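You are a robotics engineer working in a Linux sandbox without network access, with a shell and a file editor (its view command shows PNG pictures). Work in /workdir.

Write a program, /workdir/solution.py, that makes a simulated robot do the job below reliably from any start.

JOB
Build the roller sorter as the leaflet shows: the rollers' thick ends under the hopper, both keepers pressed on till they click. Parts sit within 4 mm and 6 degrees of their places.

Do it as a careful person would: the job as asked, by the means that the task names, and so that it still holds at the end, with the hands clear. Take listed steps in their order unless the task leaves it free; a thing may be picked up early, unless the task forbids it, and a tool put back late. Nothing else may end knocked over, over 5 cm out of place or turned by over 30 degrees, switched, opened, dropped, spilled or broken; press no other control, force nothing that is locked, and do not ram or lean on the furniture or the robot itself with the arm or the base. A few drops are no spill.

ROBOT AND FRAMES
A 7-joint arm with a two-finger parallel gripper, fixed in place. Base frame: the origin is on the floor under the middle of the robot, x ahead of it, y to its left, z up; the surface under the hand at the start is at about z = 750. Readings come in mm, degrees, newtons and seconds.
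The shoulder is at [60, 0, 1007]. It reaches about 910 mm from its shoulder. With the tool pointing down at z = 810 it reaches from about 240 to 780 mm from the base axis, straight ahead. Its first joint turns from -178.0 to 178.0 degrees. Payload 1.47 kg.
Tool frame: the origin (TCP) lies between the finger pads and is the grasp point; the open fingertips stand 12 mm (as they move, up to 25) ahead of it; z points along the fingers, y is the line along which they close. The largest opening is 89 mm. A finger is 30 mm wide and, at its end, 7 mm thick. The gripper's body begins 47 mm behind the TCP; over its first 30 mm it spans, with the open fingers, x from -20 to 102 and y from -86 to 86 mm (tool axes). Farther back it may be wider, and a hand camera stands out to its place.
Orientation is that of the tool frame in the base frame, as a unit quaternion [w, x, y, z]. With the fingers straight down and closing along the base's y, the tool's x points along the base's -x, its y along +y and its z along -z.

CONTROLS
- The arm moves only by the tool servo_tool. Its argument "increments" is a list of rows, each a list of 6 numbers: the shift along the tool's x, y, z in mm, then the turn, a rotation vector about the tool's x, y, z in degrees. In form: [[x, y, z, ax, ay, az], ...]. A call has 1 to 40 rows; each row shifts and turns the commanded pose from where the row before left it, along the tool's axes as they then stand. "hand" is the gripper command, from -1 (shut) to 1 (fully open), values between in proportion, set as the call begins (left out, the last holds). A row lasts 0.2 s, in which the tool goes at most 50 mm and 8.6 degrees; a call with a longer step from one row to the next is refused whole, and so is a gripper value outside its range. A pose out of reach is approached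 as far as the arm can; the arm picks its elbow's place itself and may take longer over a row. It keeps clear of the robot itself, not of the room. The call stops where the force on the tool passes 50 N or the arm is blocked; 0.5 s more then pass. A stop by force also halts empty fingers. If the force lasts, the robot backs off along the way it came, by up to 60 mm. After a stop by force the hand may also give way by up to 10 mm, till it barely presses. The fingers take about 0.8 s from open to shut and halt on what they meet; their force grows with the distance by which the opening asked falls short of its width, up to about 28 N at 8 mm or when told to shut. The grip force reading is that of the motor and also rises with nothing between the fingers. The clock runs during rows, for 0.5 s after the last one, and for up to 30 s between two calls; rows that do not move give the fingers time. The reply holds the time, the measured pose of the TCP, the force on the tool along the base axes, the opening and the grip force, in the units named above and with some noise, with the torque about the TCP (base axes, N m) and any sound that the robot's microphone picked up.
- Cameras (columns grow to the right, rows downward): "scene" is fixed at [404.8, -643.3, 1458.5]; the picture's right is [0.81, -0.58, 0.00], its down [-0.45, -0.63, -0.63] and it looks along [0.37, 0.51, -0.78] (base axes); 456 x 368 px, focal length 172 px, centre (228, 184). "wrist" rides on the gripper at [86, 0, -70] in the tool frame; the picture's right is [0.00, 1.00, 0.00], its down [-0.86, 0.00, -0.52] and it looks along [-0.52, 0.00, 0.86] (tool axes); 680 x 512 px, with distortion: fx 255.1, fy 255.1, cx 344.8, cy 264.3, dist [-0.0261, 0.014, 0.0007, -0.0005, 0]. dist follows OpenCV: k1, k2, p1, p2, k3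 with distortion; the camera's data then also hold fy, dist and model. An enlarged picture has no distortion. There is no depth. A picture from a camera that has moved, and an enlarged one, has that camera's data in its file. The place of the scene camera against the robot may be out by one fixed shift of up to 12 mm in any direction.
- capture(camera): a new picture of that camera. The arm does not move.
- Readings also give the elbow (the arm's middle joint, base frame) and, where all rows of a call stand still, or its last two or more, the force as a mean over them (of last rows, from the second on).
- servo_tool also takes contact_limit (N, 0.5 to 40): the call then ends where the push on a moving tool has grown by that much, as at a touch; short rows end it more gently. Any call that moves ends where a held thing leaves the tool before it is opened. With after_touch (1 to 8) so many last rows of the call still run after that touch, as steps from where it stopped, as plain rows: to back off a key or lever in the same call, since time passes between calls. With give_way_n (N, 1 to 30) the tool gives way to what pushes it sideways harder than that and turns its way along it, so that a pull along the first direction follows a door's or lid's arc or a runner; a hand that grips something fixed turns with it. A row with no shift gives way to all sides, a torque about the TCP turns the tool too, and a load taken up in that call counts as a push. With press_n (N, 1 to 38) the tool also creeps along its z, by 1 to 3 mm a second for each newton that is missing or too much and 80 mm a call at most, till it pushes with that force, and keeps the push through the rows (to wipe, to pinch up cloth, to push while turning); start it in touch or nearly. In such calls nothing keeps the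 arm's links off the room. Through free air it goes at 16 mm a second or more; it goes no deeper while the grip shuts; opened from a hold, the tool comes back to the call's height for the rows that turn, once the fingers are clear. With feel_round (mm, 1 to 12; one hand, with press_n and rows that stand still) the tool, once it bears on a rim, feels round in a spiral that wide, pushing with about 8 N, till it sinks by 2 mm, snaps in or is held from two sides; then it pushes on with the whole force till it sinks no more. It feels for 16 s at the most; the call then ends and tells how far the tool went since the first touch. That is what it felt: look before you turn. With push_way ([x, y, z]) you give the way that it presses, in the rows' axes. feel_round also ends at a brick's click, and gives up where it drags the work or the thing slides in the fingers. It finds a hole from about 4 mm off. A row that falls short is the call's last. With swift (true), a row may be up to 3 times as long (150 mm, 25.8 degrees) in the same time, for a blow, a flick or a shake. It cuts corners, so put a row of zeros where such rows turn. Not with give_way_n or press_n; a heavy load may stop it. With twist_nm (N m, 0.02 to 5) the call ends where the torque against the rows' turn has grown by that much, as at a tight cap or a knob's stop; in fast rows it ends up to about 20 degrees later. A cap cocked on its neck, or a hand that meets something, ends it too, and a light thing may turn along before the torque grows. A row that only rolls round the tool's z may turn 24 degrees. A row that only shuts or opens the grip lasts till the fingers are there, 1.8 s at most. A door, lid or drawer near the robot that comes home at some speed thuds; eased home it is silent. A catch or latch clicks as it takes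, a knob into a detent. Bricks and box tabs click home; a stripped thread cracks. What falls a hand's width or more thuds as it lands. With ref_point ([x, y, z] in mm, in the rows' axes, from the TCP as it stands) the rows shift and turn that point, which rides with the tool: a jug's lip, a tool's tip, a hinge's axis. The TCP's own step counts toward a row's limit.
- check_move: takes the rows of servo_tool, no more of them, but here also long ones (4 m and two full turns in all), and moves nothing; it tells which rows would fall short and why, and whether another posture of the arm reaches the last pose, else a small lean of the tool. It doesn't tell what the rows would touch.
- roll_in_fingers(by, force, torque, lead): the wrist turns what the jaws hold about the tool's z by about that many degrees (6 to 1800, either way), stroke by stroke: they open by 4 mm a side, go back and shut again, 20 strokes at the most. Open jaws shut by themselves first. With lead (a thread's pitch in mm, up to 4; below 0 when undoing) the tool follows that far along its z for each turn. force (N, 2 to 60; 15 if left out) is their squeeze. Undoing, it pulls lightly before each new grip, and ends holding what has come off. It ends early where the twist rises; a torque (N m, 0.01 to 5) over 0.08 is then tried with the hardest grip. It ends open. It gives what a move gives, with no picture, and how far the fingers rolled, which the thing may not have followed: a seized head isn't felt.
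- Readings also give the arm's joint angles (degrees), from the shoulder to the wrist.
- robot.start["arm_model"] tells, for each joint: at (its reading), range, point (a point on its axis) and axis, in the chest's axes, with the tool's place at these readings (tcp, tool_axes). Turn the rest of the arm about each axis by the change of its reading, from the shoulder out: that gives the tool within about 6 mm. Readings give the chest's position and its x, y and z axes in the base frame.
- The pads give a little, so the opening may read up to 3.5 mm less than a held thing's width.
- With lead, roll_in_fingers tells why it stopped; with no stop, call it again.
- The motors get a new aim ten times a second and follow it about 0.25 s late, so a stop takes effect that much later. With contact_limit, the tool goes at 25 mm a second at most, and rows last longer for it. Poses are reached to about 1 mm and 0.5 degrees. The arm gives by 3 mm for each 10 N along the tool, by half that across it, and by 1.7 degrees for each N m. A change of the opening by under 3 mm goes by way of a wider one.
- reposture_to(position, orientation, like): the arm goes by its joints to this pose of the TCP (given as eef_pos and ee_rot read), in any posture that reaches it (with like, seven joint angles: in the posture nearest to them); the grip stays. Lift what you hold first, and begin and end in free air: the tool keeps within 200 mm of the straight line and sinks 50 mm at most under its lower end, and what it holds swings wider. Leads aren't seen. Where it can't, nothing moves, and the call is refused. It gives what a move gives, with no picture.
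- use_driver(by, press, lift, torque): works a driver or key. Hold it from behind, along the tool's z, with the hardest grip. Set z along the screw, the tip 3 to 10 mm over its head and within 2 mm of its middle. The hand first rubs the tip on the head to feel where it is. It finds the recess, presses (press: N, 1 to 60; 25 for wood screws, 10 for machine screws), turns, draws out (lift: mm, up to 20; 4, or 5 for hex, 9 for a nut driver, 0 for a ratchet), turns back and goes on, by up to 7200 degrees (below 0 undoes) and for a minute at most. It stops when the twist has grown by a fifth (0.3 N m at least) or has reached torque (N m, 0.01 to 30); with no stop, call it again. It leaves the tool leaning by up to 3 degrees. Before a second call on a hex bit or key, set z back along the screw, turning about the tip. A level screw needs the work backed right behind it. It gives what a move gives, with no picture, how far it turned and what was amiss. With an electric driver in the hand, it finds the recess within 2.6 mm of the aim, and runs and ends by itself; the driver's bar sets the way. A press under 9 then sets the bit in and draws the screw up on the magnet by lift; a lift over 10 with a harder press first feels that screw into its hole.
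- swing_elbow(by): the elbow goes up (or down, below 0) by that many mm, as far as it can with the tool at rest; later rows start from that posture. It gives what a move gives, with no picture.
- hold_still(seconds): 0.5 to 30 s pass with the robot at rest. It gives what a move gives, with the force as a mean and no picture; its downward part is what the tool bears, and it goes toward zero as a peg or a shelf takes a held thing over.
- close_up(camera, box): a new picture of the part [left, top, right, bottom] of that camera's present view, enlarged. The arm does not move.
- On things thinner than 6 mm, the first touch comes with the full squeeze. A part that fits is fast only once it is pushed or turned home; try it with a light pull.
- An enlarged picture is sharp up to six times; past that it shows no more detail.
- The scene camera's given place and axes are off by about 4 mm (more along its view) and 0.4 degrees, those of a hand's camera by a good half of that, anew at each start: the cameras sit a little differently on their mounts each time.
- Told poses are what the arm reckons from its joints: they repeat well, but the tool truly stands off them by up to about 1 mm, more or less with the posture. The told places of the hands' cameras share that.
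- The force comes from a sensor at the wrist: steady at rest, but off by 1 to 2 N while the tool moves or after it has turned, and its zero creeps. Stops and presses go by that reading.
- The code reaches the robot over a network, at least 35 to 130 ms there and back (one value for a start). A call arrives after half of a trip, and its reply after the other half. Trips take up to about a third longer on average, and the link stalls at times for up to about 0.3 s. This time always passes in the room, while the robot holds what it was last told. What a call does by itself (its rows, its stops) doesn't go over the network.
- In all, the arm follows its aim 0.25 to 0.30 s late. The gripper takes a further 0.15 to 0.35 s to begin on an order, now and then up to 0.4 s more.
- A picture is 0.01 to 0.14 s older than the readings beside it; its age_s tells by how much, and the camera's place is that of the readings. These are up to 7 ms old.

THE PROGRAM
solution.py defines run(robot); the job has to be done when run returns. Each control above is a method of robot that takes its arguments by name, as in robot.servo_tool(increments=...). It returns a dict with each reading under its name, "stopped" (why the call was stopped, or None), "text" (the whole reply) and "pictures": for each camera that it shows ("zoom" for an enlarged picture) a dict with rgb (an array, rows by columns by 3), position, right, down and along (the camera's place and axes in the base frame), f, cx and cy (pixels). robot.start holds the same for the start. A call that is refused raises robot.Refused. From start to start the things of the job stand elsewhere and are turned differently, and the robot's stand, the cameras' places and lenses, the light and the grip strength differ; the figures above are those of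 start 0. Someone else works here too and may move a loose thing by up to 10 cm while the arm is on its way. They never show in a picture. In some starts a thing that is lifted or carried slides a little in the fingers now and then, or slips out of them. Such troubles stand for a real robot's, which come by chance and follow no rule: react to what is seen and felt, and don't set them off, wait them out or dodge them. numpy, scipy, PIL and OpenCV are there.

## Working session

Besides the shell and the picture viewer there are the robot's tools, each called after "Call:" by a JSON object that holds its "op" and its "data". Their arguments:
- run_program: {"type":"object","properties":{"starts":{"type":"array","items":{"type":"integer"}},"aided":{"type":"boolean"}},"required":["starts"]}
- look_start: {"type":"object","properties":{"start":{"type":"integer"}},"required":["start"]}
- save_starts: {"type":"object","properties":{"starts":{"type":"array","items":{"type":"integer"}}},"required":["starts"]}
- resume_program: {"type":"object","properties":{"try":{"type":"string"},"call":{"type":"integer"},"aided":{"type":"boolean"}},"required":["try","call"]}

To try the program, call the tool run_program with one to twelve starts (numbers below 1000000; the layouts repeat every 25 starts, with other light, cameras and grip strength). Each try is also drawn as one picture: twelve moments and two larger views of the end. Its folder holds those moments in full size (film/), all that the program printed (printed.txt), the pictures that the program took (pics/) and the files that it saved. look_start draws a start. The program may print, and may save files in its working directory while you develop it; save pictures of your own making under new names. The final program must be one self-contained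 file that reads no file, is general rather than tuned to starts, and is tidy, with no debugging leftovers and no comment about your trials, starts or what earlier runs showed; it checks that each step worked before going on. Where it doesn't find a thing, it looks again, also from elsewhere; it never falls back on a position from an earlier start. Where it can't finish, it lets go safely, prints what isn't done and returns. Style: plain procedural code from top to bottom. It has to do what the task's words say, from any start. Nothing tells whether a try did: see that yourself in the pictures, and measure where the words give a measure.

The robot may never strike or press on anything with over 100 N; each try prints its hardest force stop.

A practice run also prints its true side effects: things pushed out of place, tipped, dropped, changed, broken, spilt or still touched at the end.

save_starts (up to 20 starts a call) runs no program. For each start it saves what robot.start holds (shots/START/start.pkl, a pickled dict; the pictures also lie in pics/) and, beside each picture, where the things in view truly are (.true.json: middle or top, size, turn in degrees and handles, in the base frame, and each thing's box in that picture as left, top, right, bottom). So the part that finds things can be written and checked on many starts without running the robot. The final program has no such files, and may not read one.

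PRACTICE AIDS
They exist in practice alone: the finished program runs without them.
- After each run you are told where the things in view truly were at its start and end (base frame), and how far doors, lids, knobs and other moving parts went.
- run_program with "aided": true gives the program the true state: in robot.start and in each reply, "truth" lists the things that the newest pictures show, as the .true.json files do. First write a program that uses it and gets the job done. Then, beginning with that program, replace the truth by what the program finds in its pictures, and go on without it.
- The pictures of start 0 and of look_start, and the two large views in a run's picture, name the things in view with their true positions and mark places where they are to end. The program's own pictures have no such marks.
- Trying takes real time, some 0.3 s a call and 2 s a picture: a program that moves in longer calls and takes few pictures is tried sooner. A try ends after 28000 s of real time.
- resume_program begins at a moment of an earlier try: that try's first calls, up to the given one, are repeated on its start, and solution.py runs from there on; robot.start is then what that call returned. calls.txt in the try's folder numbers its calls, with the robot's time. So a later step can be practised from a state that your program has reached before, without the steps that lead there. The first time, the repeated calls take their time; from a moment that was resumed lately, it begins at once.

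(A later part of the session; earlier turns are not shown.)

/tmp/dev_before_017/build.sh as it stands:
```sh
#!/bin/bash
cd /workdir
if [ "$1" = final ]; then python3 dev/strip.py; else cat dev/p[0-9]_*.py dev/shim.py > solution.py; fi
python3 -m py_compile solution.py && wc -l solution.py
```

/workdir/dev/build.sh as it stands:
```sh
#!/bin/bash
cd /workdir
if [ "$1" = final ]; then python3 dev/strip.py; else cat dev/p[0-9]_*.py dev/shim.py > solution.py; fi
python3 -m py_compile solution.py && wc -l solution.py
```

```bash
cd /workdir; cat dev/p3_see.py
```

```text
# ---------------------------------------------------------------- pictures

def view_of(picture):
    """A picture without distortion, with its camera's pose and the hand that stands in it."""
    rgb = np.ascontiguousarray(picture["rgb"], np.uint8)
    focal, centre = np.array([picture["f"], picture.get("fy", picture["f"])]), np.array([picture["cx"], picture["cy"]])
    if picture.get("dist") is not None:
        lens = np.array([[focal[0], 0, centre[0]], [0, focal[1], centre[1]], [0, 0, 1]])
        rgb = cv2.undistort(rgb, lens, np.array(picture["dist"], float))
    told = pose_from_axes(picture["position"], [picture["right"], picture["down"], picture["along"]])
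    image = cv2.GaussianBlur(rgb.astype(np.float32), (0, 0), 0.8)
    return {"image": image, "focal": focal, "centre": centre, "told": told, "camera": told @ STATE["mount"],
            "size": np.array(rgb.shape[1::-1]), "grain": float(np.median(slopes(image)[0])),
            "hand": {"shape": hand_body(STATE["gap"], False), "pose": STATE["tool"]}}


def take():
    """A picture of the wrist camera."""
    STATE["wide"] = view_of(STATE["robot"].capture(camera="wrist")["pictures"]["wrist"])
    return STATE["wide"]


def take_close(points):
    """An enlarged picture that shows these points."""
    wide = dict(STATE["wide"], camera=STATE["tool"] @ inverse(STATE["wide"]["hand"]["pose"]) @ STATE["wide"]["camera"])
    pixels = np.clip(project(wide, points), 0, wide["size"])
    low, high = pixels.min(axis=0), pixels.max(axis=0)
    half = wide["size"] / 2 * np.clip(((high - low + 10) / wide["size"]).max(), 1 / 6, 0.95)
    middle = np.clip((low + high) / 2, half, wide["size"] - half)
    box = [int(round(value)) for value in np.r_[middle - half, middle + half]]
    return view_of(STATE["robot"].close_up(camera="wrist", box=box)["pictures"]["zoom"])


def slopes(image):
    """How steeply the colour changes at each pixel, and in which direction."""
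    dx, dy = (cv2.Sobel(image, cv2.CV_32F, *order, scale=1 / 8) for order in [(1, 0), (0, 1)])
    xx, yy, xy = (dx * dx).sum(axis=2), (dy * dy).sum(axis=2), (dx * dy).sum(axis=2)
    return np.sqrt(xx + yy), np.arctan2(2 * xy, xx - yy) / 2


def project(view, points):
    local = (np.asarray(points) - view["camera"][:3, 3]) @ view["camera"][:3, :3]
    return local[..., :2] / np.maximum(local[..., 2:], 1.0) * view["focal"] + view["centre"]


def rays_of(view, pixels):
    flat = (np.asarray(pixels, float) - view["centre"]) / view["focal"]
    return np.concatenate([flat, np.ones_like(flat[..., :1])], axis=-1) @ view["camera"][:3, :3].T


def at_height(view, pixels, height):
    """Where the pixels' rays come down to this height."""
    eye, rays = view["camera"][:3, 3], rays_of(view, pixels)
    return eye + rays * (height - eye[2]) / np.minimum(rays[..., 2:], -0.01)


def in_picture(view, pixels, border=3):
    return ((pixels >= border) & (pixels <= view["size"] - 1 - border)).all(axis=-1)


def sample(layer, pixels):
    """The layer's values at the nearest pixels."""
    return layer[np.clip(np.rint(pixels[..., 1]).astype(int), 0, layer.shape[0] - 1),
                 np.clip(np.rint(pixels[..., 0]).astype(int), 0, layer.shape[1] - 1)]


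def hidden(points, eye, things, margin=-0.1):
    """Which of the points the things, grown by the margin, hide from the eye."""
    out = np.zeros(len(points), bool)
    for thing in things:
        shape, back = thing["shape"], inverse(thing["pose"])
        local = carry(back, points)
        rays = carry(back, eye) - local
        nearest = np.clip(((shape["middle"] - local) * rays).sum(axis=1) / (rays ** 2).sum(axis=1), 0, 1)
        passing = np.linalg.norm(local + nearest[:, None] * rays - shape["middle"], axis=1)
        near = np.flatnonzero(passing < shape["radius"] + max(margin, 0))
        for planes in shape["planes"] if len(near) else []:
            rate = planes[:, :3] @ rays[near].T + 1e-9
            crossing = (margin - planes[:, :3] @ local[near].T - planes[:, 3:]) / rate
            out[near] |= np.where(rate < 0, crossing, 0).max(axis=0, initial=0) < np.where(rate > 0, crossing, 1).min(axis=0)
    return out


def covered(view, things, margin):
    """A mask of the pixels in which these things, grown by the margin, stand."""
    mask = np.zeros(view["size"][::-1], np.uint8)
    for thing in things:
        for corners in thing["shape"]["solids"]:
            points = carry(thing["pose"], corners)
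            ahead = (points - view["camera"][:3, 3]) @ view["camera"][:3, 2]
            if ahead.min() > 10:
                outline = cv2.convexHull(np.rint(project(view, points)).astype(np.int32))
                cv2.fillConvexPoly(mask, outline, 1)
                cv2.polylines(mask, [outline], True, 1, 1 + int(2 * margin * view["focal"][0] / ahead.mean()))
    return mask > 0


def in_front(view, things, depth, margin):
    """A mask of the pixels in which these things, grown by the margin, stand nearer than this depth."""
    columns, rows = view["size"] // 6
    pixels = (np.indices((rows, columns)).reshape(2, -1).T[:, ::-1] + 0.5) * view["size"] / [columns, rows] - 0.5
    eye = view["camera"][:3, 3]
    mask = hidden(eye + depth * rays_of(view, pixels), eye, things, margin).reshape(rows, columns)
    return cv2.resize(mask.astype(np.float32), tuple(view["size"])) > 0.3


def hand_mask(view):
    if "hand mask" not in view:
        view["hand mask"] = in_front(view, [view["hand"]], 300, 1.5)
    return view["hand mask"]


def colour_mask(view, kind):
    """The pixels that have this kind's colour. Greens and teal are told apart by the bench's own hue."""
    if "hsv" not in view:
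        view["hsv"] = cv2.split(cv2.cvtColor(cv2.GaussianBlur(view["image"], (0, 0), 0.7) / 255, cv2.COLOR_RGB2HSV))
    if kind not in view:
        hue, saturation, value = view["hsv"]
        hue = hue - STATE["bench hue"] * (kind in ("bench", "green cup", "bed"))
        view[kind] = np.any([((hue - first) % 360 <= last - first) & (saturation >= least) & (saturation <= most)
                             & (value >= darkest) for first, last, least, most, darkest in COLOURS[kind]], axis=0)
    return view[kind]


def learn_bench_hue(view):
    hue, saturation, _ = cv2.cvtColor(view["image"] / 255, cv2.COLOR_RGB2HSV).transpose(2, 0, 1)
    STATE["bench hue"] = float(np.median(hue[(saturation > 0.35) & (abs(hue - 160) < 35)]))


COLOURS = {     # ranges of hue from and to, saturation from and to, least brightness
    "bench": [(-25, 22, 0.2, 1, 0.06)], "bed": [(13, 48, 0.35, 1, 0.2)], "green cup": [(-60, -13, 0.4, 1, 0.12)],
    "red cup": [(-20, 15, 0.5, 1, 0.12)], "yellow cup": [(30, 62, 0.5, 1, 0.25)], "bearing": [(15, 62, 0.4, 1, 0.14)],
    "keeper": [(14, 48, 0.4, 1, 0.6), (14, 30, 0.5, 1, 0.15)], "rest": [(18, 55, 0.25, 0.8, 0.25)],
    "hopper": [(200, 245, 0.45, 1, 0.12)], "frame": [(0, 360, 0, 0.3, 0.36)], "roller": [(0, 360, 0, 0.3, 0.33)]}


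# ---------------------------------------------------------------- fitting shapes to pictures

def new_thing(kind, frame):
    return {"kind": kind, "shape": SHAPES[kind], "pose": frame}


def middle_of(thing):
    return carry(thing["pose"], thing["shape"]["middle"])


def corners_of(thing):
    return carry(thing["pose"], thing["shape"]["corners"])


def around(thing, margin):
    """Points that enclose the thing with about this margin."""
    return middle_of(thing) + (corners_of(thing) - middle_of(thing)) * (1 + margin / thing["shape"]["radius"])


def others(*things):
    return [other for other in THINGS if not any(other is thing for thing in things)]


def shown_edges(thing, eye, blockers):
    """The thing's edge points that show toward the eye, with their directions and weights (less where they crowd)."""
    shape, frame = thing["shape"], thing["pose"]
    to_eye = carry(inverse(frame), eye) - shape["edges"]
    one, two = ((faces * to_eye).sum(axis=1) > 0 for faces in (shape["one"], shape["two"]))
    shown = np.flatnonzero(np.where(shape["rounded"], one != two, one | two))
    lifted = carry(frame, shape["edges"][shown] + 2.0 * Z * shape["on_loop"][shown, None])
    shown = shown[~hidden(lifted, eye, [thing] + blockers)]
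    rays, share = to_eye[shown], shape["share"][shown]
    rays = rays / np.linalg.norm(rays, axis=1)[:, None] * norm(to_eye.mean(axis=0))
    pairs = cKDTree(rays).query_pairs(0.5 * shape["pitch"], output_type="ndarray")
    crowd = share + np.bincount(pairs.ravel(), share[pairs[:, ::-1].ravel()], len(share))
    return carry(frame, shape["edges"][shown]), shape["along"][shown] @ frame[:3, :3].T, share / np.maximum(crowd, 1)


def seen_edges(view, group, blockers):
    """The edge points of a group of things that the picture should show."""
    eye = view["camera"][:3, 3]
    edges = [shown_edges(thing, eye, blockers + [one for one in group if one is not thing]) for thing in group]
    points, along, share = (np.concatenate(column) for column in zip(*edges))
    seen = in_picture(view, project(view, points)) & ~hidden(points, eye, [view["hand"]], 1.8)
    return points[seen], along[seen], share[seen]


def upper_faces(thing, eye):
    """Points on the faces that show the thing's own colour to the eye; metal mirrors the bench in its sides."""
    points, normals = carry(thing["pose"], thing["shape"]["skin"]), thing["shape"]["normals"] @ thing["pose"][:3, :3].T
    least = -0.3 if thing["kind"].split()[-1] in ("cup", "keeper", "hopper") else 0.6
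    return points[(normals[:, 2] > least) & (((eye - points) * normals).sum(axis=1) > 0)]


def edge_offsets(view, points, along, window):
    """For each edge point: its normal in the picture, the way to the best edge along it, and how sure that is."""
    pixels = project(view, points)
    tangents = project(view, points + 0.1 * along) - pixels
    tangents /= np.linalg.norm(tangents, axis=1)[:, None] + 1e-12
    normals = tangents[:, ::-1] * [-1, 1]
    steps = np.arange(-np.ceil(window) - 1.5, np.ceil(window) + 1.6, 0.5)
    profile = 0
    for aside in (-2, 0, 2):
        spots = (pixels[:, None] + steps[:, None] * normals[:, None] + aside * tangents[:, None]).astype(np.float32)
        profile = profile + cv2.remap(view["image"], spots, None, cv2.INTER_LINEAR, borderMode=cv2.BORDER_REPLICATE)
    slope, steps = np.linalg.norm(profile[:, 2:] - profile[:, :-2], axis=2) / 3, steps[2:-2]
    before, here, after = slope[:, :-2], slope[:, 1:-1], slope[:, 2:]
    merit = ((here > before) & (here >= after)) * np.sqrt(here) * np.exp(-(steps / window) ** 2)
    best = np.arange(len(points)), merit.argmax(axis=1)
    bend = np.minimum(before[best] - 2 * here[best] + after[best], -1e-6)
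    offsets = steps[best[1]] + np.clip(0.25 * (before[best] - after[best]) / bend, -0.5, 0.5)
    return normals, offsets, (merit[best] > 0) * np.clip(here[best] / (1.5 * view["grain"] + 0.5) - 0.7, 0, 1)


def fit(view, group, blockers, slack, start=3.0, axes=None):
    """Moves a rigid group of things till its edges lie on the picture's; gives the share of them that does.

    slack: how far it may be off in the six freedoms of axes (upright ones through its middle if left out).
    start: how far, in mm, an edge is first sought.
    """
    axes = pose(middle_of(group[0])) if axes is None else axes
    eye, turn = view["camera"][:3, 3], view["camera"][:3, :3]
    scale = view["focal"][0] / max((middle_of(group[0]) - eye) @ turn[:, 2], 60.0)
    last = np.clip(0.3 * scale, 1.5, 2.5)
    total = np.zeros(6)
    for number, window in enumerate(np.geomspace(max(start * scale, last), last, 7)):
        if number % 3 == 0:
            points, along, share = seen_edges(view, group, blockers)
        if len(points) < 12:
            return 0.0
        normals, offsets, sure = edge_offsets(view, points, along, window)
        local = (points - eye) @ turn
        across = np.c_[normals, -(normals * local[:, :2]).sum(axis=1) / local[:, 2]] @ turn.T @ axes[:3, :3]
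        rows = np.c_[across, np.radians(np.cross(carry(inverse(axes), points), across))]
        pixel = local[:, 2] / view["focal"][0]
        weights = share * sure / (1 + (2.5 * offsets / window) ** 2) / (0.1 + 0.15 * window * pixel) ** 2
        weights *= 60 / max(share.sum(), 60)
        prior = 1 / np.asarray(slack, float) ** 2
        step = np.linalg.solve(rows.T * weights @ rows + np.diag(prior), rows.T @ (weights * offsets * pixel) - prior * total)
        total += step
        change = axes @ pose(step[:3], step[3:]) @ inverse(axes)
        points, along = carry(change, points), along @ change[:3, :3].T
        for thing in group:
            thing["pose"] = change @ thing["pose"]
    window = np.clip(0.8 * scale, 1.5, 4.0)
    _, offsets, sure = edge_offsets(view, points, along, window)
    return float(share @ (sure * np.clip(2 - 2 * abs(offsets) / window, 0, 1)) / share.sum())


def colour_cover(view, thing, blockers):
    """The share of the thing's upper faces that has its colour, and the share of them that is in sight."""
    eye = view["camera"][:3, 3]
    upper = upper_faces(thing, eye)
    upper = upper[~hidden(upper, eye, [thing])]
    pixels = project(view, upper)
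    pixels = pixels[in_picture(view, pixels) & ~hidden(upper, eye, blockers + [view["hand"]])]
    if len(pixels) < 8:
        return 0.0, 0.0
    return float(sample(grown(colour_mask(view, thing["kind"]), 1), pixels).mean()), len(pixels) / len(upper)


def grown(mask, by):
    return cv2.dilate(mask.astype(np.uint8), cv2.getStructuringElement(cv2.MORPH_ELLIPSE, (2 * by + 1,) * 2)) > 0


def cues(view, kind, near, reach, blockers):
    """For a rough search near a point: a small cut-out view, its edges by direction, colour and open pixels."""
    radius = SHAPES[kind]["radius"]
    around = project(view, near + (radius + reach) * grid((-1, 1), (-1, 1), (-1, 1)))
    low = np.clip(around.min(axis=0), 0, view["size"] - 40).astype(int)
    high = np.clip(around.max(axis=0), low + 40, view["size"]).astype(int)
    across = view["focal"][0] * radius / norm(near - view["camera"][:3, 3])
    size = np.rint((high - low) * np.clip(max(60, 0.8 * radius) / across, 0.2, 1)).astype(int)
    shrink = size / (high - low)
    small = {"camera": view["camera"], "size": size, "focal": view["focal"] * shrink,
             "centre": (view["centre"] - low + 0.5) * shrink - 0.5}
    depth = (near - view["camera"][:3, 3]) @ view["camera"][:3, 2]
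    alike = [thing for thing in blockers if thing["kind"] == kind and "seat" not in thing]
    taken = hand_mask(view) | in_front(view, blockers, depth - min(radius / 3, 15), 0) | covered(view, alike, 0)
    image, colour, taken = (
        cv2.resize(layer[low[1]:high[1], low[0]:high[0]].astype(np.float32), tuple(size), interpolation=cv2.INTER_AREA)
        for layer in (view["image"], colour_mask(view, kind), taken))
    steep, angle = slopes(image)
    strong = np.clip((steep - np.median(steep)) / (2 * np.median(steep) + 4), 0, 1)
    strong *= (steep / (cv2.dilate(steep, np.ones((3, 3))) + 1e-6)) ** 2
    edges = np.dstack([strong * np.exp(2.5 * (np.cos(2 * angle - k * np.pi / 4) - 1)) for k in range(8)])
    free = 1 - taken
    free[[0, -1]] = free[:, [0, -1]] = 0
    return small, edges, colour, free


def rough_scores(small, edges, colour, free, thing, changes, dice):
    """How well the thing agrees with the edges and the colour after each of many changes of pose."""
    eye = small["camera"][:3, 3]
    points, along, share = shown_edges(thing, eye, [])
    few = dice.permutation(len(points))[:140]
    spots = np.vstack([points[few], (points + along)[few], dice.permutation(upper_faces(thing, eye))[:60]])
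    to_camera = (inverse(small["camera"]) @ changes)[:, :3].transpose(1, 0, 2).reshape(-1, 4)
    x, y, z = (to_camera @ np.c_[spots, np.ones(len(spots))].T).astype(np.float32).reshape(3, len(changes), -1)
    columns, rows = (part / np.maximum(z, 1) * float(small["focal"][k]) + float(small["centre"][k] + 0.5)
                     for k, part in enumerate((x, y)))
    width, height = small["size"]
    cells = np.clip(rows, 0, height - 1).astype(int) * width + np.clip(columns, 0, width - 1).astype(int)
    counted, count = free.take(cells), len(few)
    across, down = (part[:, count:2 * count] - part[:, :count] for part in (columns, rows))
    direction = (np.arctan2(across, -down) * (8 / np.pi) + 8.5).astype(int) & 7
    on_edges = (counted[:, :count] * edges.take(8 * cells[:, :count] + direction)) @ share[few]
    on_edges /= 0.7 * counted[:, :count] @ share[few] + 0.3 * share[few].sum() + 1e-6
    on_colour = (counted * colour.take(cells))[:, 2 * count:].sum(axis=1) / (counted[:, 2 * count:].sum(axis=1) + 2)
    return (0.05 + on_edges) * (0.1 + on_colour)


def scatter(spread, count, dice):
    """Random changes of pose within the spread, after a first one that changes nothing."""
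    draws = np.vstack([np.zeros(6), dice.uniform(-1, 1, (count - 1, 6)) * spread])
    changes = np.tile(np.eye(4), (count, 1, 1))
    changes[:, :3, :3], changes[:, :3, 3] = Rotation.from_rotvec(np.radians(draws[:, 3:])).as_matrix(), draws[:, :3]
    return changes


def anneal(hints, kind, guesses, spread, axes, rounds, keep=4):
    """Scatters poses ever more finely round each guess, dropping the worse guesses; gives the rest, best first."""
    small, edges, colour, free = hints
    shape, dice, spread = SHAPES[kind], np.random.default_rng(0), np.array(spread, float)
    scale = small["focal"][0] / norm(carry(guesses[0], shape["middle"]) - small["camera"][:3, 3])

    def applied(changes, guess):
        about = pose(carry(guess, shape["middle"])) if axes is None else axes
        return about @ changes @ inverse(about)

    if len(guesses) < 4:
        guesses = [change @ guess for guess in guesses for change in applied(scatter(spread, 12 // len(guesses), dice), guess)]
        spread = spread * 0.5
    for number in range(rounds):
        blur = np.clip(0.1 * scale * max(spread[:3].max(), np.radians(spread[3:].max()) * shape["radius"]), 0.8, 4)
        soft = cv2.GaussianBlur(cv2.dilate(edges, np.ones((2 * int(blur * 0.7) + 1,) * 2)), (0, 0), blur * 0.7)
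        changes, rated = scatter(spread, 250, dice), []
        for guess in guesses:
            tried = applied(changes, guess)
            scores = rough_scores(small, soft, colour, free, new_thing(kind, guess), tried, np.random.default_rng(number))
            rated.append((scores.max(), tried[scores.argmax()] @ guess))
        rated.sort(key=lambda entry: -entry[0])
        guesses, spread = [frame for _, frame in rated[:max(keep, len(rated) * 2 // 3)]], spread * 0.55
    return guesses[:keep]


def look_alikes(kind, frame):
    """Poses that show nearly the same edges: turned by quarters, and long things shifted lengthwise."""
    middle = carry(frame, SHAPES[kind]["middle"])
    shifts = span(100, 10) if kind == "roller" else [0]
    turns = {"roller": (0, 180), "bed": (0, 180), "hopper": (0, 90, 180, 270)}.get(kind, (0, 90))
    return [moved(frame, shift * frame[:3, 0], turn * Z, middle) for turn in turns for shift in shifts]


def match_of(view, thing, blockers, slack, start, axes=None):
    """Fits the thing, and rates from 0 to 1 how well its edges and its colour then agree with the picture."""
    support = fit(view, [thing], blockers, slack, start, axes)
    return support * min(1.0, colour_cover(view, thing, blockers)[0] / 0.75)


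def spill_of(view, thing):
    """The share of a narrow band round the thing that still has its colour."""
    band = covered(view, [thing], 4.0) & ~covered(view, [thing], 0.8) & ~hand_mask(view)
    return colour_mask(view, thing["kind"])[band].sum() / (band.sum() + 1)


def search(view, kind, guesses, spread, blockers, slack, axes=None):
    """Seeks a thing round each guessed pose; gives the best one and its match.

    spread: how far it may be off in the six freedoms of axes (upright ones through its middle if left out).
    """
    near = carry(guesses[0], SHAPES[kind]["middle"])
    hints = cues(view, kind, near, 1.5 * max(spread[:3]), blockers)
    pixel = norm(near - view["camera"][:3, 3]) / hints[0]["focal"][0]
    poses = anneal(hints, kind, guesses, spread, axes, 6)
    if axes is None:
        turn = np.degrees(5 * pixel / SHAPES[kind]["radius"])
        alikes = [alike for frame in poses[:2] for alike in look_alikes(kind, frame)]
        poses = poses[:2] + anneal(hints, kind, alikes, [5 * pixel, 5 * pixel, 0, 0, 0, turn], None, 4)
    things = [new_thing(kind, frame) for frame in poses + [guesses[0]]]
    matches = [match_of(view, thing, blockers, slack, 2 * pixel, axes) for thing in things]
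    best = int(np.argmax([match - spill_of(view, thing) for thing, match in zip(things, matches)]))
    return things[best], matches[best]


ON_BENCH = (10, 10, 0.3, 0.05, 0.05, 10)
```

```bash
cd /workdir; cat dev/p4_find.py dev/p5_plan.py
```

```text
# ---------------------------------------------------------------- finding things

def of_kind(kind):
    return [thing for thing in THINGS if thing["kind"] == kind]


def bed_pose():
    return of_kind("bed")[0]["pose"]


def built():
    """The bed with all that is built in."""
    return of_kind("bed") + [thing for thing in THINGS if "seat" in thing]


def forget(thing):
    THINGS[:] = others(thing)


def missing():
    return [kind for kind, count in COUNTS.items() if len(of_kind(kind)) < count]


def resting_poses(kind, fallen):
    """How a thing of this kind stands on the bench, and how it may lie there after a fall."""
    if kind == "roller":
        return [pose(Z * (STATE["bench"] + 24))] + ([pose(Z * (STATE["bench"] + 15.5), 1.8 * Y)] if fallen else [])
    poses = [pose()] + [pose(turn=turn) for turn in TOPPLED.get(kind.split()[-1], []) if fallen]
    return [raised(frame, STATE["bench"] - carry(frame, SHAPES[kind]["corners"])[:, 2].min()) for frame in poses]


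def on_both_sides(rests):
    """These resting poses; and for those in which the thing lies on its side, also on its opposite side."""
    return rests + [rest @ pose(turn=180 * Z) for rest in rests if abs(rest[2, 2]) < 0.1]


def blobs(view, kind, things):
    """The middle pixels of patches of this kind's colour on the bench, other than the things; largest first."""
    known = covered(view, things, 4.0) | hand_mask(view)
    mask = cv2.morphologyEx((colour_mask(view, kind) & ~known).astype(np.uint8), cv2.MORPH_OPEN, np.ones((3, 3)))
    count, labels = cv2.connectedComponents(grown(mask, 3).astype(np.uint8))
    plain = colour_mask(view, "bench") | covered(view, THINGS, 4.0) | known
    radius, found = SHAPES[kind]["radius"], []
    for label in range(1, count):
        pixels = np.argwhere((labels == label) & (mask > 0))[:, ::-1]
        middle = pixels.mean(axis=0)
        place = at_height(view, middle, STATE["bench"] + 20)
        pixel = (place - view["camera"][:3, 3]) @ view["camera"][:3, 2] / view["focal"][0]
        area = len(pixels) * pixel ** 2
        round_it = project(view, place + grid(span(1.5 * radius + 20, 8), span(1.5 * radius + 20, 8), [0]))
        steep = view["camera"][2, 3] - place[2] > 0.9 * norm((place - view["camera"][:3, 3])[:2])
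        on_bench = 200 < norm(place[:2]) < 1050 and sample(plain, round_it).mean() > 0.3
        if steep and on_bench and 0.1 < area / radius ** 2 < 5:
            found.append((area, middle))
    return [middle for _, middle in sorted(found, key=lambda entry: -entry[0])]


def search_at(view, kind, pixel, spread, rests, blockers):
    """Seeks a thing whose middle shows about at this pixel, in each resting pose and turned all round."""
    results = []
    for frame in rests:
        middle = carry(frame, SHAPES[kind]["middle"])
        shift = (at_height(view, pixel, middle[2] + 0.5 * (middle[2] - STATE["bench"])) - middle) * [1, 1, 0]
        whole = kind in ("bed", "hopper", "roller") or abs(frame[2, 2]) < 0.9
        guesses = [moved(frame, shift, Z * turn, middle) for turn in range(0, 360 if whole else 180, 30)]
        results.append(search(view, kind, guesses, [spread, spread, 0, 0, 0, 20], blockers, ROUGHLY_ON_BENCH))
    return results


def best_of(view, results, blockers):
    """The likeliest of these things: a match counts for more the more edges it rests on, and if it is upright."""
    def evidence(result):
        thing, match = result
        shown = seen_edges(view, [thing], blockers)[2].sum()
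        return (match - spill_of(view, thing) - 0.45 + 0.05 * (thing["pose"][2, 2] > 0.9)) * shown

    return max([result for result in results if result[1] > SURE] or results, key=evidence)


def overlaps(thing, things):
    """Whether a good part of the thing would lie inside the others."""
    points = carry(thing["pose"], thing["shape"]["skin"] - 3 * thing["shape"]["normals"])
    return any((depth_in(other, points) < 0).mean() > 0.1 for other in things)


def depth_in(thing, points):
    """How far each point lies outside the thing, at the least."""
    local = carry(inverse(thing["pose"]), points)
    return np.min([depth_outside(planes, local) for planes in thing["shape"]["planes"]], axis=0)


def discover(view, fallen):
    """Seeks the things that are still missing in this picture, and checks each one in an enlarged picture."""
    for kind in missing():
        radius, rests, tried = SHAPES[kind]["radius"], resting_poses(kind, fallen), []
        while kind in missing() and len(tried) < 8:
            fresh = [pixel for pixel in blobs(view, kind, THINGS) if all(norm(pixel - old) > 3 for old in tried)]
            if not fresh:
                break
            tried.append(fresh[0])
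            rough, match = max(search_at(view, kind, fresh[0], 0.6 * radius, rests, THINGS), key=lambda found: found[1])
            if match < 0.35 or colour_cover(view, rough, THINGS)[1] < 0.6:
                continue
            close = take_close(around(rough, 0.3 * radius))
            results = [search(close, kind, [rough["pose"]], [8, 8, 0, 0, 0, 10], THINGS, ROUGHLY_ON_BENCH)]
            if radius < 100:
                results += search_at(close, kind, project(close, middle_of(rough)), 8, rests, THINGS)
            thing, match = best_of(close, results, THINGS)
            if fallen and match > SURE:
                thing, match = or_askew(close, thing, match, THINGS)
            note("found", kind, match, spill_of(close, thing), thing, close)
            if match - 0.7 * spill_of(close, thing) > SURE and not overlaps(thing, THINGS):
                THINGS.append(dict(thing, view=close))
                STATE["clutter"] = STATE["clutter"][depth_in(thing, STATE["clutter"]) > 25]


def search_askew(view, kind, place, blockers):
    """Seeks a thing in any pose, with its middle about on the line of sight to this place."""
    middle, radius, eye = SHAPES[kind]["middle"], SHAPES[kind]["radius"], view["camera"][:3, 3]
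    sight = (place - eye) / norm(place - eye)
    axes = pose_from_axes(place, [view["camera"][:3, 0], np.cross(sight, view["camera"][:3, 0]), sight])
    guesses = [pose(place, turn) @ pose(-middle) for turn in Rotation.random(150, 0).as_rotvec(degrees=True)]
    spread = np.array([radius / 4, radius / 4, 40, 20, 20, 20])
    results = [search(view, kind, [frame], 0.4 * spread, blockers, ASKEW, axes)
               for frame in anneal(cues(view, kind, place, 25, blockers), kind, guesses, spread, axes, 6, 8)]
    best, match = best_of(view, results, blockers)
    if match > SURE - 0.1:
        alikes = look_alikes(kind, best["pose"]) if kind == "roller" else [
            best["pose"] @ pose(middle, turn) @ pose(-middle) for turn in Rotation.create_group("O").as_rotvec(degrees=True)]
        results += [search(view, kind, [frame], [6, 6, 15, 20, 20, 20] if kind != "roller" else [6, 6, 15, 4, 4, 4], blockers, ASKEW,
                           pose(carry(frame, middle)) @ pose_from_axes((0, 0, 0), axes[:3, :3].T)) for frame in alikes]
    return best_of(view, results, blockers)


def askew_at(view, kind, pixel, blockers):
    """Seeks a thing that shows at this pixel in any pose, low on the bench or up on the sorter."""
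    return best_of(view, [search_askew(view, kind, at_height(view, pixel, STATE["bench"] + height), blockers)
                          for height in (25, 80)], blockers)


def or_askew(view, thing, match, blockers):
    """The thing as it was found; or, if that is a poor match, as it lies askew, if that is a clearly better one."""
    if match - spill_of(view, thing) < 0.75:
        rival, rival_match = askew_at(view, thing["kind"], project(view, middle_of(thing)), blockers)
        note("rival", match, spill_of(view, thing), rival_match, spill_of(view, rival), rival, view)
        if rival_match - spill_of(view, rival) > match - spill_of(view, thing) + 0.1 and above_bench(rival):
            return rival, rival_match
    return thing, match


def above_bench(thing):
    return corners_of(thing)[:, 2].min() > STATE["bench"] - 8


def forget_gone(view):
    """Forgets the loose things whose places are in plain sight and don't show their colour."""
    for thing in others(*built()):
        cover, in_sight = colour_cover(view, thing, others(thing))
        if in_sight > 0.6 and cover < 0.25 and norm((middle_of(thing) - view["camera"][:3, 3])[:2]) < 300:
            note("GONE", cover, in_sight, thing, view)
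            forget(thing)


def discover_askew(view, kind):
    """Seeks a thing that may have fallen on others, where it can lie in any pose."""
    hue = next((kinds for kinds in LIKE_COLOURS if kind in kinds), [kind])
    for pixel in blobs(view, kind, [thing for thing in THINGS if thing["kind"] in hue])[:4]:
        if kind in missing():
            place = at_height(view, pixel, STATE["bench"] + 40)
            close = take_close(place + (SHAPES[kind]["radius"] + 8) * grid((-1, 1), (-1, 1), (-1, 1)))
            thing, match = askew_at(close, kind, project(close, place), THINGS)
            note("ASKEW", kind, match, spill_of(close, thing), thing, close)
            if match - 0.7 * spill_of(close, thing) > SURE + 0.1 and above_bench(thing):
                THINGS.append(thing)


def paper_mask(view):
    """The pixels of large white sheets, with what is printed on them."""
    _, saturation, value = view["hsv"]
    white = (saturation < 0.25) & (value > 0.5) & ~covered(view, THINGS, 5.0) & ~hand_mask(view)
    white = cv2.morphologyEx(white.astype(np.uint8), cv2.MORPH_OPEN, np.ones((5, 5)))
    sheets = np.zeros_like(white)
    for outline in cv2.findContours(grown(white, 2).astype(np.uint8), cv2.RETR_EXTERNAL, cv2.CHAIN_APPROX_SIMPLE)[0]:
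        if cv2.contourArea(outline) > 0.003 * white.size:
            cv2.fillConvexPoly(sheets, cv2.convexHull(outline), 1)
    return sheets > 0


def carve(views, masks, height, lean):
    """Columns of points on the bench that fall in the masks from every view; and the feet that are seen bare."""
    levels = np.arange(6, height, 12)
    points = grid(np.arange(120, 1100, 10), span(750, 10), levels)
    points += np.outer(points[:, 2], lean * X) + STATE["bench"] * Z
    filled, empty = np.zeros(len(points), bool), np.zeros(len(points), bool)
    for view, mask in zip(views, masks):
        pixels = project(view, points)
        seen = in_picture(view, pixels, 8) & ~sample(covered(view, THINGS, 6.0) | grown(hand_mask(view), 4), pixels)
        filled |= seen & sample(mask, pixels)
        empty |= seen & ~sample(mask, pixels)
    standing = np.cumprod((filled & ~empty).reshape(-1, len(levels)), axis=1).ravel() > 0
    return points[standing], points[::len(levels)][empty[::len(levels)]]


def map_clutter(views):
    """Maps what else stands about: strange things up to a hand's height, and tall leaflets that lean away."""
    strange = [cv2.medianBlur(colour_mask(view, "bench").astype(np.uint8), 5) == 0 for view in views]
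    low, STATE["bare"] = carve(views, strange, 60, 0.0)
    STATE["clutter"] = np.vstack([low, carve(views, [paper_mask(view) for view in views], 280, 0.33)[0]])


def calibrate(sightings):
    """Finds how the camera really sits on the hand, from the bed as it showed in several views, if they agree."""
    bed = of_kind("bed")[0]
    corners = bed["shape"]["corners"]

    def misfit(values):
        mount, placed = pose(values[:3], values[3:6]), moved(bed["pose"], values[6:9], values[9:])
        gaps = [carry(told @ mount @ seen, corners) - carry(placed, corners) for told, seen in sightings]
        return np.r_[np.ravel(gaps) / 2.5, values[:3] / 3, values[3:6] / 0.3,
                     (placed[2, 3] - BENCH_HEIGHT) / 2.0, placed[2, :2] / 0.002]

    values = least_squares(misfit, np.zeros(12), loss="soft_l1").x
    note("mount", values[:6], np.abs(misfit(values)[:-9]).mean() * 2.5)
    if abs(misfit(values)[:-9]).mean() > 1.2:
        return False
    STATE["mount"], bed["pose"] = pose(values[:3], values[3:6]), moved(bed["pose"], values[6:9], values[9:])
    STATE["bench"] = bed["pose"][2, 3]
    return True


COUNTS = {"bed": 1, "roller": 2, "rest": 1, "red cup": 1, "green cup": 1, "yellow cup": 1, "hopper": 1,
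          "keeper": 2, "frame": 2, "bearing": 4}
TOPPLED = {"cup": [90 * X, 90 * Y, 180 * X], "frame": [90 * X, 90 * Y], "bearing": [90 * X, 90 * Y, 180 * X],
           "keeper": [90 * Y, 180 * Y], "hopper": [66.5 * Y, -66.5 * Y, 66.5 * X, 180 * X]}
LIKE_COLOURS = [("yellow cup", "bearing", "keeper", "rest"), ("frame", "roller")]
BENCH_HEIGHT = 750.0
SURE = 0.55                                     # a match above this is the thing itself
ROUGHLY_ON_BENCH = (10, 10, 1.0, 0.2, 0.2, 10)
ASKEW = (10, 10, 10, 10, 10, 10)


# ---------------------------------------------------------------- planning

PINCHES = {     # closing axis, width, the point between the pads, and a cost that ranks them
    "cup": [(X, 54, (0, 0, 30), 0), (Y, 52, (0, 0, 30), 0)],
    "frame": [(X, 20, (0, 0, 60), 0), (X, 20, (0, 0, 40), 1.5), (Y, 84, (0, 0, 66), 2), (Y, 84, (0, 0, 44), 2.5)],
    "bearing": [(X, 32, (0, 0, 11), 0), (Y, 28, (0, 0, 11), 0.5)],
    "roller": [(Y, 29, (-16, 0, 2), 0)],
    "keeper": [(Y, 84, (0, 0, 10), 0.3), (X, 20, (0, 0, 10), 0), (Z, 12, (0, 0, 6), 0),
               (Y, 84, (0, 0, 2), 0.4), (X, 20, (0, 0, 2), 0.1)],
    "hopper": [(X, 26, (0, 56, 16), 0), (X, 54, (0, 0, 36), 1.5), (Y, 54, (0, 0, 40), 2)]}


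def grips_of(kind):
    """Ways to hold a part: the tool's pose in the part's frame, the width held and a cost.

    A keeper is so thin that it can be turned over only when pinched by a corner, which is a last resort.
    """
    if kind not in GRIPS:
        GRIPS[kind], skin = [], SHAPES[kind]["skin"]
        asides, least = (span(8, 4), 0.08) if kind == "keeper" else (span(8, 8), 0.2)
        for axis, width, point, cost in PINCHES[kind.split()[-1]]:
            face = skin[abs((skin - point) @ axis - width / 2) < 0.5]
            ahead, tip, found = -Z if axis[2] == 0 else X, fingertip(width), []
            for side, angle, aside, back in grid((1, -1), range(0, 360, 15), asides, (0, 2, 5, 9, 13)):
                straight = pose_from_axes(point, [np.cross(side * axis, ahead), side * axis, ahead])
                tool = straight @ pose(turn=angle * Y) @ pose([aside, 0, 8 - tip - back])
                x, _, z = carry(inverse(tool), face).T
                touched = ((abs(x) < 15) & (z < tip - 1.5) & (z > tip - 32)).sum()
                found.append((tool, touched, cost + 0.05 * abs(aside) + 0.05 * back))
            most = max(touched for _, touched, _ in found)
            GRIPS[kind] += [{"tool": tool, "width": width, "cost": cost + 1 - touched / most + 4 * (touched <= 0.2 * most)}
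                            for tool, touched, cost in found if touched > least * most]
    return GRIPS[kind]


def skins(things):
    return np.vstack([np.zeros((0, 3))] + [carry(thing["pose"], thing["shape"]["skin"]) for thing in things])


def clearance(body, frame, points, enough):
    """How far the body keeps from the points, up to what is enough."""
    local, least = frame[:3, :3].T @ points.T - (frame[:3, 3] @ frame[:3, :3])[:, None], enough
    local = in_box(local, body["boxes"][:, 0].min(axis=0) - least, body["boxes"][:, 1].max(axis=0) + least)
    for (low, high), planes in zip(body["boxes"], body["planes"]) if local.size else []:
        least = depth_outside(planes, in_box(local, low - least, high + least).T).min(initial=least)
    return least


def arm_room(joints, points):
    """How far the forearm and the wrist joint's housing keep from the points; no sensor would feel them touch."""
    _, places, axes = arm_at(joints)
    spine = places[5] + np.vstack([np.outer(span(45, 45), axes[5]), np.outer(np.arange(-60, -300, -60), axes[4])])
    return cdist(spine, points[points[:, 2] > spine[:, 2].min() - 80]).min(initial=np.inf) - 50


def in_box(columns, low, high):
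    x, y, z = columns
    return columns[:, (z < high[2]) & (z > low[2]) & (x < high[0]) & (x > low[0]) & (y < high[1]) & (y > low[1])]


def within(points, place, reach):
    return points[np.linalg.norm(points[:, :2] - place[:2], axis=1) < reach]


def lean_of(tool):
    return np.degrees(np.arccos(np.clip(-tool[2, 2], -1, 1)))


def seat_depth(thing):
    return SEAT_DEPTHS[thing["kind"].split()[-1]]


def opening(width, to_pick):
    """The opening with which the fingers come to a part of this width, or leave it."""
    return min(FULL_GAP, width + (12 if to_pick else 5))


def station(kind, frame, things, to_pick, hover):
    """A pose at which a part is picked up or set down, with what stands round it."""
    place, up = frame[:3, 3], frame[2, :3] @ np.array([grip["tool"][:3, :3] for grip in grips_of(kind)])
    standing = skins(things)
    leans = np.where((abs(up[:, 1]) < 0.35) & (up[:, 2] < -0.45), np.degrees(np.arccos(np.clip(-up[:, 2], -1, 1))), np.inf)
    return {"pose": frame, "to pick": to_pick, "hover": hover, "leans": leans, "rated": {}, "postures": {},
            "own": carry(frame, SHAPES[kind]["skin"]), "things": within(standing, place, 260),
            "clutter": within(STATE["clutter"], place, 260), "far and near": np.vstack([standing[::3], STATE["clutter"]])}


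def rate(stop, grip):
    """What it costs to use this grip at a station: the hand must fit there and the arm must reach."""
    if id(grip) not in stop["rated"]:
        stop["rated"][id(grip)] = np.inf
        tool = stop["pose"] @ grip["tool"]
        shut, spread = hand_body(grip["width"]), hand_body(opening(grip["width"], stop["to pick"]))
        if carry(tool, shut["corners"])[:, 2].min() < STATE["bench"] + 1.5 or not in_reach(raised(tool, stop["hover"])):
            return np.inf
        room = 8.0
        for height in (0, 30):
            if room < 0.3 or clearance(spread, raised(tool, height), stop["own"], 1.0) < 1.0:
                return np.inf
            room = clearance(spread, raised(tool, height), stop["things"], room)
        room = clearance(shut, tool, stop["things"], room)
        key = tuple(np.rint(np.r_[tool[:3, 3] / 25, 10 * tool[:3, 1], 10 * tool[:3, 2]]))
        if room >= 0.3 and key not in stop["postures"]:
            found = postures([raised(tool, stop["hover"]), tool])
            stop["postures"][key] = found if found and arm_room(found[1], stop["far and near"]) > 20 else None
        if room < 0.3 or stop["postures"][key] is None:
            return np.inf
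        joints = stop["postures"][key][0]
        crowded = 15 - clearance(spread, tool, stop["clutter"], 15)
        stop["rated"][id(grip)] = 3 * (1 - room / 8) ** 2 + 0.25 * crowded + abs(joints[2]) / 40 + abs(joints[6]) / 400
    return stop["rated"][id(grip)]


def best_transfer(kind, source, targets, banned=()):
    """The cheapest grip that serves at the source and at one of the targets: (cost, grip, target), or None."""
    grips, options = grips_of(kind), []
    for target in targets:
        costs = source["leans"] / 30 + target["leans"] / 20
        options += [(grips[k]["cost"] + costs[k], grips[k], target) for k in np.flatnonzero(np.isfinite(costs))
                    if id(grips[k]) not in banned]
    best = (np.inf, None, None)
    for cost, grip, target in sorted(options, key=lambda option: option[0]):
        if cost >= best[0]:
            break
        cost += rate(target, grip)
        if cost < best[0] and cost + rate(source, grip) < best[0]:
            best = (cost + rate(source, grip), grip, target)
    return best if best[1] else None


def free_spots(thing, near):
    """Places on the bare bench, in easy reach and near a point, with room for the thing and the fingers."""
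    bare = STATE["bare"]
    taken = cKDTree(np.vstack([skins(others(thing)), STATE["clutter"]])[:, :2])
    room = np.minimum(taken.query(bare[:, :2])[0] - thing["shape"]["radius"], 70)
    reach = np.linalg.norm(bare[:, :2] - STATE["arm"]["points"][0, :2], axis=1)
    cost = np.linalg.norm((bare - near)[:, :2], axis=1) - 6 * room + 3 * np.maximum(abs(reach - 480) - 90, 0)
    cost[(room < 12) | (reach > 660) | (reach < 260)] = np.inf
    spots = []
    while len(spots) < 3 and np.isfinite(cost.min()):
        spots.append(bare[cost.argmin()])
        cost[np.linalg.norm(bare - spots[-1], axis=1) < 90] = np.inf
    return spots


def stops_at(thing, spot, toppled):
    """Stations at which the part could rest on the bench at this spot, turned all round."""
    kind, stops = thing["kind"], []
    rests = resting_poses(kind, True)[-1:] if kind == "roller" else on_both_sides(resting_poses(kind, toppled))
    for rest, turn in itertools.product(rests, range(0, 360, 45)):
        middle = carry(rest, thing["shape"]["middle"])
        frame = moved(rest, (spot - middle) * [1, 1, 0], (bearing_of(spot) + turn) * Z, middle)
        stops.append(station(kind, frame, others(thing), True, PICK_HOVER))
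    return stops


def high_over(seat):
    """How far over its seat a part passes clear of the whole sorter."""
    return POST_HEIGHT + 30 - seat[2, 3]


def seat_station(thing, seat):
    return station(thing["kind"], bed_pose() @ seat, others(thing), False, high_over(seat))


def plan(thing, seats, banned):
    """The next transfer on a part's way to one of the seats: (grip, pose, whether that is a seat), or None.

    Where no one grip serves both where it lies and at its seat, it is set down in between, up to three times.
    """
    kind, goals = thing["kind"], [seat_station(thing, seat) for seat in seats]
    source = station(kind, thing["pose"], others(thing), True, PICK_HOVER)
    direct = best_transfer(kind, source, goals, banned)
    for spot in [] if direct and direct[0] < 7 else free_spots(thing, goals[0]["pose"][:3, 3]):
        stops = stops_at(thing, spot, thing["pose"][2, 2] < 0.8)
        ahead, paid = goals, {id(goal): 0.0 for goal in goals}
        for _ in range(3):
            steps = [(stop, best_transfer(kind, stop, ahead)) for stop in stops if id(stop) not in paid]
            paid.update({id(stop): step[0] + paid[id(step[2])] for stop, step in steps if step})
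            ahead = [stop for stop, step in steps if step]
            firsts = [step for step in (best_transfer(kind, source, [stop], banned) for stop in ahead) if step]
            if firsts:
                cost, grip, stop = min(firsts, key=lambda step: step[0] + paid[id(step[2])])
                if direct and direct[0] < cost + paid[id(stop)] + 2:
                    return direct[1], direct[2]["pose"], True
                return grip, stop["pose"], False
    return (direct[1], direct[2]["pose"], True) if direct else None


def way_is_clear(start, end, points):
    """Whether arm, hand and load keep clear of the points while the joints go straight from start to end."""
    held, way = STATE["held"], np.linspace(start, end, int(abs(end - start).max() / 3) + 3)
    tools = [arm_at(joints)[0] for joints in way]
    if min(tool[2, 3] for tool in tools) < min(tools[0][2, 3], tools[-1][2, 3]) - 45:
        return False
    if any(arm_room(joints, points) < 18 for joints in way):
        return False
    for tool in tools:
        bodies = [(hand_body(STATE["gap"]), tool)] + ([(held["shape"], tool @ STATE["in hand"])] if held else [])
        for body, frame in bodies:
            low = carry(frame, body["corners"])[:, 2].min() < STATE["bench"] + 20
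            if low or clearance(body, frame, within(points, frame[:3, 3], 330), 18) < 18:
                return False
    return True


def posture_like(tool, joints):
    """The posture for this pose that keeps the elbow as it is at these joint angles."""
    there, points, _ = arm_at(joints)
    return solve_arm(tool, joints, side_of(there) @ (points[3] - points[0])) if in_reach(tool) else None


def travel(goal, then=None):
    """Goes to a pose through free air: straight up, across by the joints, straight down. Tells whether it got there.

    It keeps above the sorter's height wherever someone may have pushed it, and feels its way down.
    then: a pose to be reached from there without a change of posture.
    """
    found = postures([goal] + ([] if then is None else [then]))
    if found is None:
        return False
    roof = [carry(bed["pose"], grid(span(245, 30), span(185, 30), [POST_HEIGHT])) for bed in of_kind("bed")]
    points = np.vstack([skins(others(STATE["held"])), STATE["clutter"], *roof])
    start, routes = STATE["aim"], []
    for height in STATE["bench"] + np.array([0, 110, 150, 190, 230, 280, 330]):
        ends = [raised(tool, max(0, height - tool[2, 3])) for tool in (start, goal)]
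        joints = [STATE["joints"] if height <= start[2, 3] else posture_like(ends[0], STATE["joints"]),
                  posture_like(ends[1], found[0])]
        if joints[0] is not None and joints[1] is not None:
            routes.append([(ends[0], joints[0]), (ends[1], joints[1])])
    middle = overlook(bearing_of((start + goal)[:3, 3] / 2), 430, 300, 0)
    routes += [[route[0], (middle, postures([middle])[0]), route[1]] for route in routes[::-1]]
    clear = (route for route in routes if all(way_is_clear(a[1], b[1], points) for a, b in zip(route, route[1:])))
    route = next(clear, routes[len(routes) // 2] if routes else None)
    if route is None:
        return False
    note("travel", len(route), route[0][0][2, 3], route[-1][0][2, 3], route[-1][1])
    if not is_at(route[0][0]):
        move(route[0][0])
    for tool, joints in route[1:]:
        if still_held():
            reposture(tool, joints)
    if still_held() and is_at(route[-1][0], 8) and not is_at(goal, 1.5) and touch(goal, 8.0, 5.0):
        note("BUMPED", STATE["tool"][:3, 3], STATE["force"])
        move(route[-1][0])
        return False
    return is_at(goal, 8)


def overlook(bearing, reach, height, lean):
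    """A tool pose at this bearing and reach from the shoulder and this height over the bench, leaning outward."""
    outward = pose(turn=bearing * Z) @ pose([reach, 0, STATE["bench"] + height], -lean * Y) @ pose(turn=180 * X)
    return moved(outward, STATE["arm"]["points"][0] * [1, 1, 0])


def still_held():
    """Whether the fingers are still stopped by what they took, if they took anything."""
    return STATE["held"] is None or STATE["gap"] > STATE["grip"]["width"] - 4


GRIPS = {}
PICK_HOVER = 65.0
POST_HEIGHT = 134.0
SEAT_DEPTHS = {"cup": 9.0, "frame": 9.0, "bearing": 20.0, "roller": 12.0, "keeper": 11.0, "hopper": 31.0}
```

```bash
cd /workdir; cat dev/shim.py dev/strip.py dev/resume.py
```

```text
# ======== development only
import pickle, time, traceback, json
np.set_printoptions(precision=2, suppress=True, linewidth=200)
NOTES, REPLIES, SHOTS = [], [], []
def note(tag, *args):
    words, things, view = [], [], None
    for a in args:
        if isinstance(a, dict) and 'image' in a: view = a
        elif isinstance(a, dict): things.append(a)
        elif isinstance(a, list) and a and isinstance(a[0], dict): things += a
        elif isinstance(a, (float, np.floating)): words.append(f'{a:.2f}')
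        else: words.append(str(a).replace('\n', ' '))
    if things: words.append(f"{things[0]['kind']}@{middle_of(things[0]).round(1)}y{np.degrees(np.arctan2(things[0]['pose'][1,0],things[0]['pose'][0,0])):.1f}")
    line = f"{len(REPLIES)} {tag} " + ' '.join(words)
    if view is not None:
        line += f' #{len(SHOTS)}'
        SHOTS.append({'tag': tag, 'call': view.get('call'), 'camera': view['camera'], 'tool': view['hand']['pose'], 'gap': view.get('gap'),
                      'things': [(t['kind'], t['pose'].copy()) for t in things], 'all': [(t['kind'], t['pose'].copy()) for t in THINGS if not any(t is u for u in things) and not any(t['kind']==u['kind'] and norm(middle_of(t)-middle_of(u))<15 for u in things)]})
    NOTES.append(line)
    if ECHO: print(line)
ECHO = False
_view_of = view_of
def view_of(picture):
    v = _view_of(picture); v['call'] = len(REPLIES); v['gap'] = STATE['gap']; return v
class Recorder:
    def __init__(s, robot): s.robot, s.start, s.Refused = robot, robot.start, robot.Refused
    def __getattr__(s, name):
        def call(**k):
            try: r = getattr(s.robot, name)(**k)
            except s.Refused as e:
                REPLIES.append((name, k, {'refused': str(e)})); note('REFUSED', name, str(e)[:200]); raise
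            REPLIES.append((name, k, {**r, 'pictures': {c: {**p, 'rgb': cv2.imencode('.jpg', np.ascontiguousarray(p['rgb']), [cv2.IMWRITE_JPEG_QUALITY, 96, cv2.IMWRITE_JPEG_SAMPLING_FACTOR, cv2.IMWRITE_JPEG_SAMPLING_FACTOR_444])[1]} for c, p in (r.get('pictures') or {}).items()}}))
            if r.get('stopped') and 'contact_limit' not in k: note('STOPPED', name, r['stopped'], r.get('contact_force'))
            return r
        return call
_run = run
def run(robot):
    t0 = time.process_time()
    try: (_resume if RESUME else _run)(Recorder(robot))
    except Exception: print(traceback.format_exc()[-1200:])
    open('notes.txt', 'w').write('\n'.join(NOTES) + '\n')
    pickle.dump({'start': robot.start, 'replies': REPLIES, 'shots': SHOTS, 'checkpoints': CHECKPOINTS, 'hue': STATE.get('bench hue')}, open('log.pkl', 'wb'))
    print('calls', len(REPLIES), 'cpu', round(time.process_time() - t0), '|'.join(' '.join(l.split('@')[0].split()[:4]) for l in NOTES if l.split()[1].isupper() and l.split()[1] != 'STEP')[:600])
CHECKPOINTS = {}
_build_in = build_in
def build_in(kind, place):
    note('STEP', kind, place)
    CHECKPOINTS[len(REPLIES)] = pickle.dumps({'things': [{k: v for k, v in t.items() if k in ('kind', 'pose', 'seat')} for t in THINGS], 'step': STEPS.index((kind, place)),
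        'state': {k: ({a: b for a, b in v.items() if a in ('focal', 'centre', 'told', 'camera', 'size')} | {'hand': {'pose': v['hand']['pose']}} if k == 'wide' else v) for k, v in STATE.items() if k != 'robot'}})
    return _build_in(kind, place)
RESUME = None
def _resume(robot):
    import base64, zlib
    c = pickle.loads(zlib.decompress(base64.b85decode(RESUME)))
    THINGS[:] = [dict(t, shape=SHAPES[t['kind']]) for t in c['things']]; STATE.update({'catches': 0} | c['state'], robot=robot)
    if 'joint angles' in robot.start: read(robot.start); STATE['aim'] = STATE['tool']
    finish(STEPS[c['step']:])
import glob, re, ast
text = ''.join(open(p).read() for p in sorted(glob.glob('/workdir/dev/p[0-9]_*.py')))
lines = [l for l in text.split('\n') if not re.match(r'\s*note\(', l) and not l.rstrip().endswith('# dev')]
text = '\n'.join(lines)
assert 'note(' not in text
ast.parse(text)
open('/workdir/solution.py', 'w').write(text)
import pickle,sys,base64,zlib,os
d='/workdir/runs/%s_start%s'%tuple(sys.argv[1].split('_')); C=pickle.load(open(d+'/log.pkl','rb'))['checkpoints']
os.system('/workdir/dev/build.sh')
print({k:pickle.loads(v)['step'] for k,v in C.items()})
k=[k for k,v in C.items() if pickle.loads(v)['step']==int(sys.argv[2])][0]
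open('/workdir/solution.py','a').write('RESUME = %r\n'%base64.b85encode(zlib.compress(C[k]))); print('call',k,d)
```

```bash
cd /workdir; cp -r dev /tmp/dev_before_022; cat /tmp/ed.py; dev/build.sh final; awk 'length>120 {print FILENAME":"FNR": "$0}' dev/p[0-9]_*.py | grep -v "note("; cat /tmp/n.sh; ls runs | tail -20
```

```text
class F:
    def __init__(s,n):
        import glob; s.p=glob.glob('/workdir/dev/p%d_*.py'%n)[0]; s.s=open(s.p).read()
    def rep(s,a,b):
        assert s.s.count(a)==1,(s.s.count(a),a); s.s=s.s.replace(a,b); open(s.p,'w').write(s.s)
    def cut(s,a,b,new):
        i=s.s.index(a); j=s.s.index(b,i); s.s=s.s[:i]+new+s.s[j:]; open(s.p,'w').write(s.s)
1825 solution.py
dev/p3_see.py:82:             out[near] |= np.where(rate < 0, crossing, 0).max(axis=0, initial=0) < np.where(rate > 0, crossing, 1).min(axis=0)
dev/p3_see.py:237:         step = np.linalg.solve(rows.T * weights @ rows + np.diag(prior), rows.T @ (weights * offsets * pixel) - prior * total)
dev/p3_see.py:330:         guesses = [change @ guess for guess in guesses for change in applied(scatter(spread, 12 // len(guesses), dice), guess)]
dev/p3_see.py:338:             scores = rough_scores(small, soft, colour, free, new_thing(kind, guess), tried, np.random.default_rng(number))
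dev/p4_find.py:131:             best["pose"] @ pose(middle, turn) @ pose(-middle) for turn in Rotation.create_group("O").as_rotvec(degrees=True)]
dev/p4_find.py:132:         results += [search(view, kind, [frame], [6, 6, 15, 20, 20, 20] if kind != "roller" else [6, 6, 15, 4, 4, 4], blockers, ASKEW,
dev/p5_plan.py:33:             GRIPS[kind] += [{"tool": tool, "width": width, "cost": cost + 1 - touched / most + 4 * (touched <= 0.2 * most)}
dev/p5_plan.py:84:     leans = np.where((abs(up[:, 1]) < 0.35) & (up[:, 2] < -0.45), np.degrees(np.arccos(np.clip(-up[:, 2], -1, 1))), np.inf)
dev/p5_plan.py:87:             "clutter": within(STATE["clutter"], place, 260), "far and near": np.vstack([standing[::3], STATE["clutter"]])}
dev/p6_job.py:99:         rivals.append(search(view, kind, [thing["pose"]], [7, 7, 7, 10, 10, 10], blockers, ASKEW, pose(middle_of(thing))))
dev/p6_job.py:223:     blockers = [thing for thing in others(STATE["held"]) if thing["kind"] != kind or norm(thing["pose"][:3, 3] - expected[:3, 3]) > 15]
dev/p6_job.py:549: NUDGES = [(0, 0, 0), (0, 0, 0), (0, 0, 0), (0.8, 0, 0), (-0.8, 0, 0), (0, 1.5, 0), (0, -1.5, 0), (1.6, 0, 0), (-1.6, 0, 0)]
#!/bin/bash
d=/workdir/runs/${1%_*}_start${1#*_}
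awk -v a=$2 -v b=$3 '$1>=a && $1<=b' $d/notes.txt | grep -v -E " (${4:-travel}) " | sed -E 's/ +/ /g; s/\[ /[/g; s/ (bed|frame|keeper|bearing|roller|hopper|rest|[a-z]+ cup)@[^#]*/ /' | cut -c1-130
014_start157
014_start158
014_start159
015_start159
016_start160
016_start161
016_start162
016_start176
016_start177
016_start179
017_start162
018_start162
019_start161
020_start180
020_start181
020_start182
020_start183
020_start186
020_start187
021_start182
```

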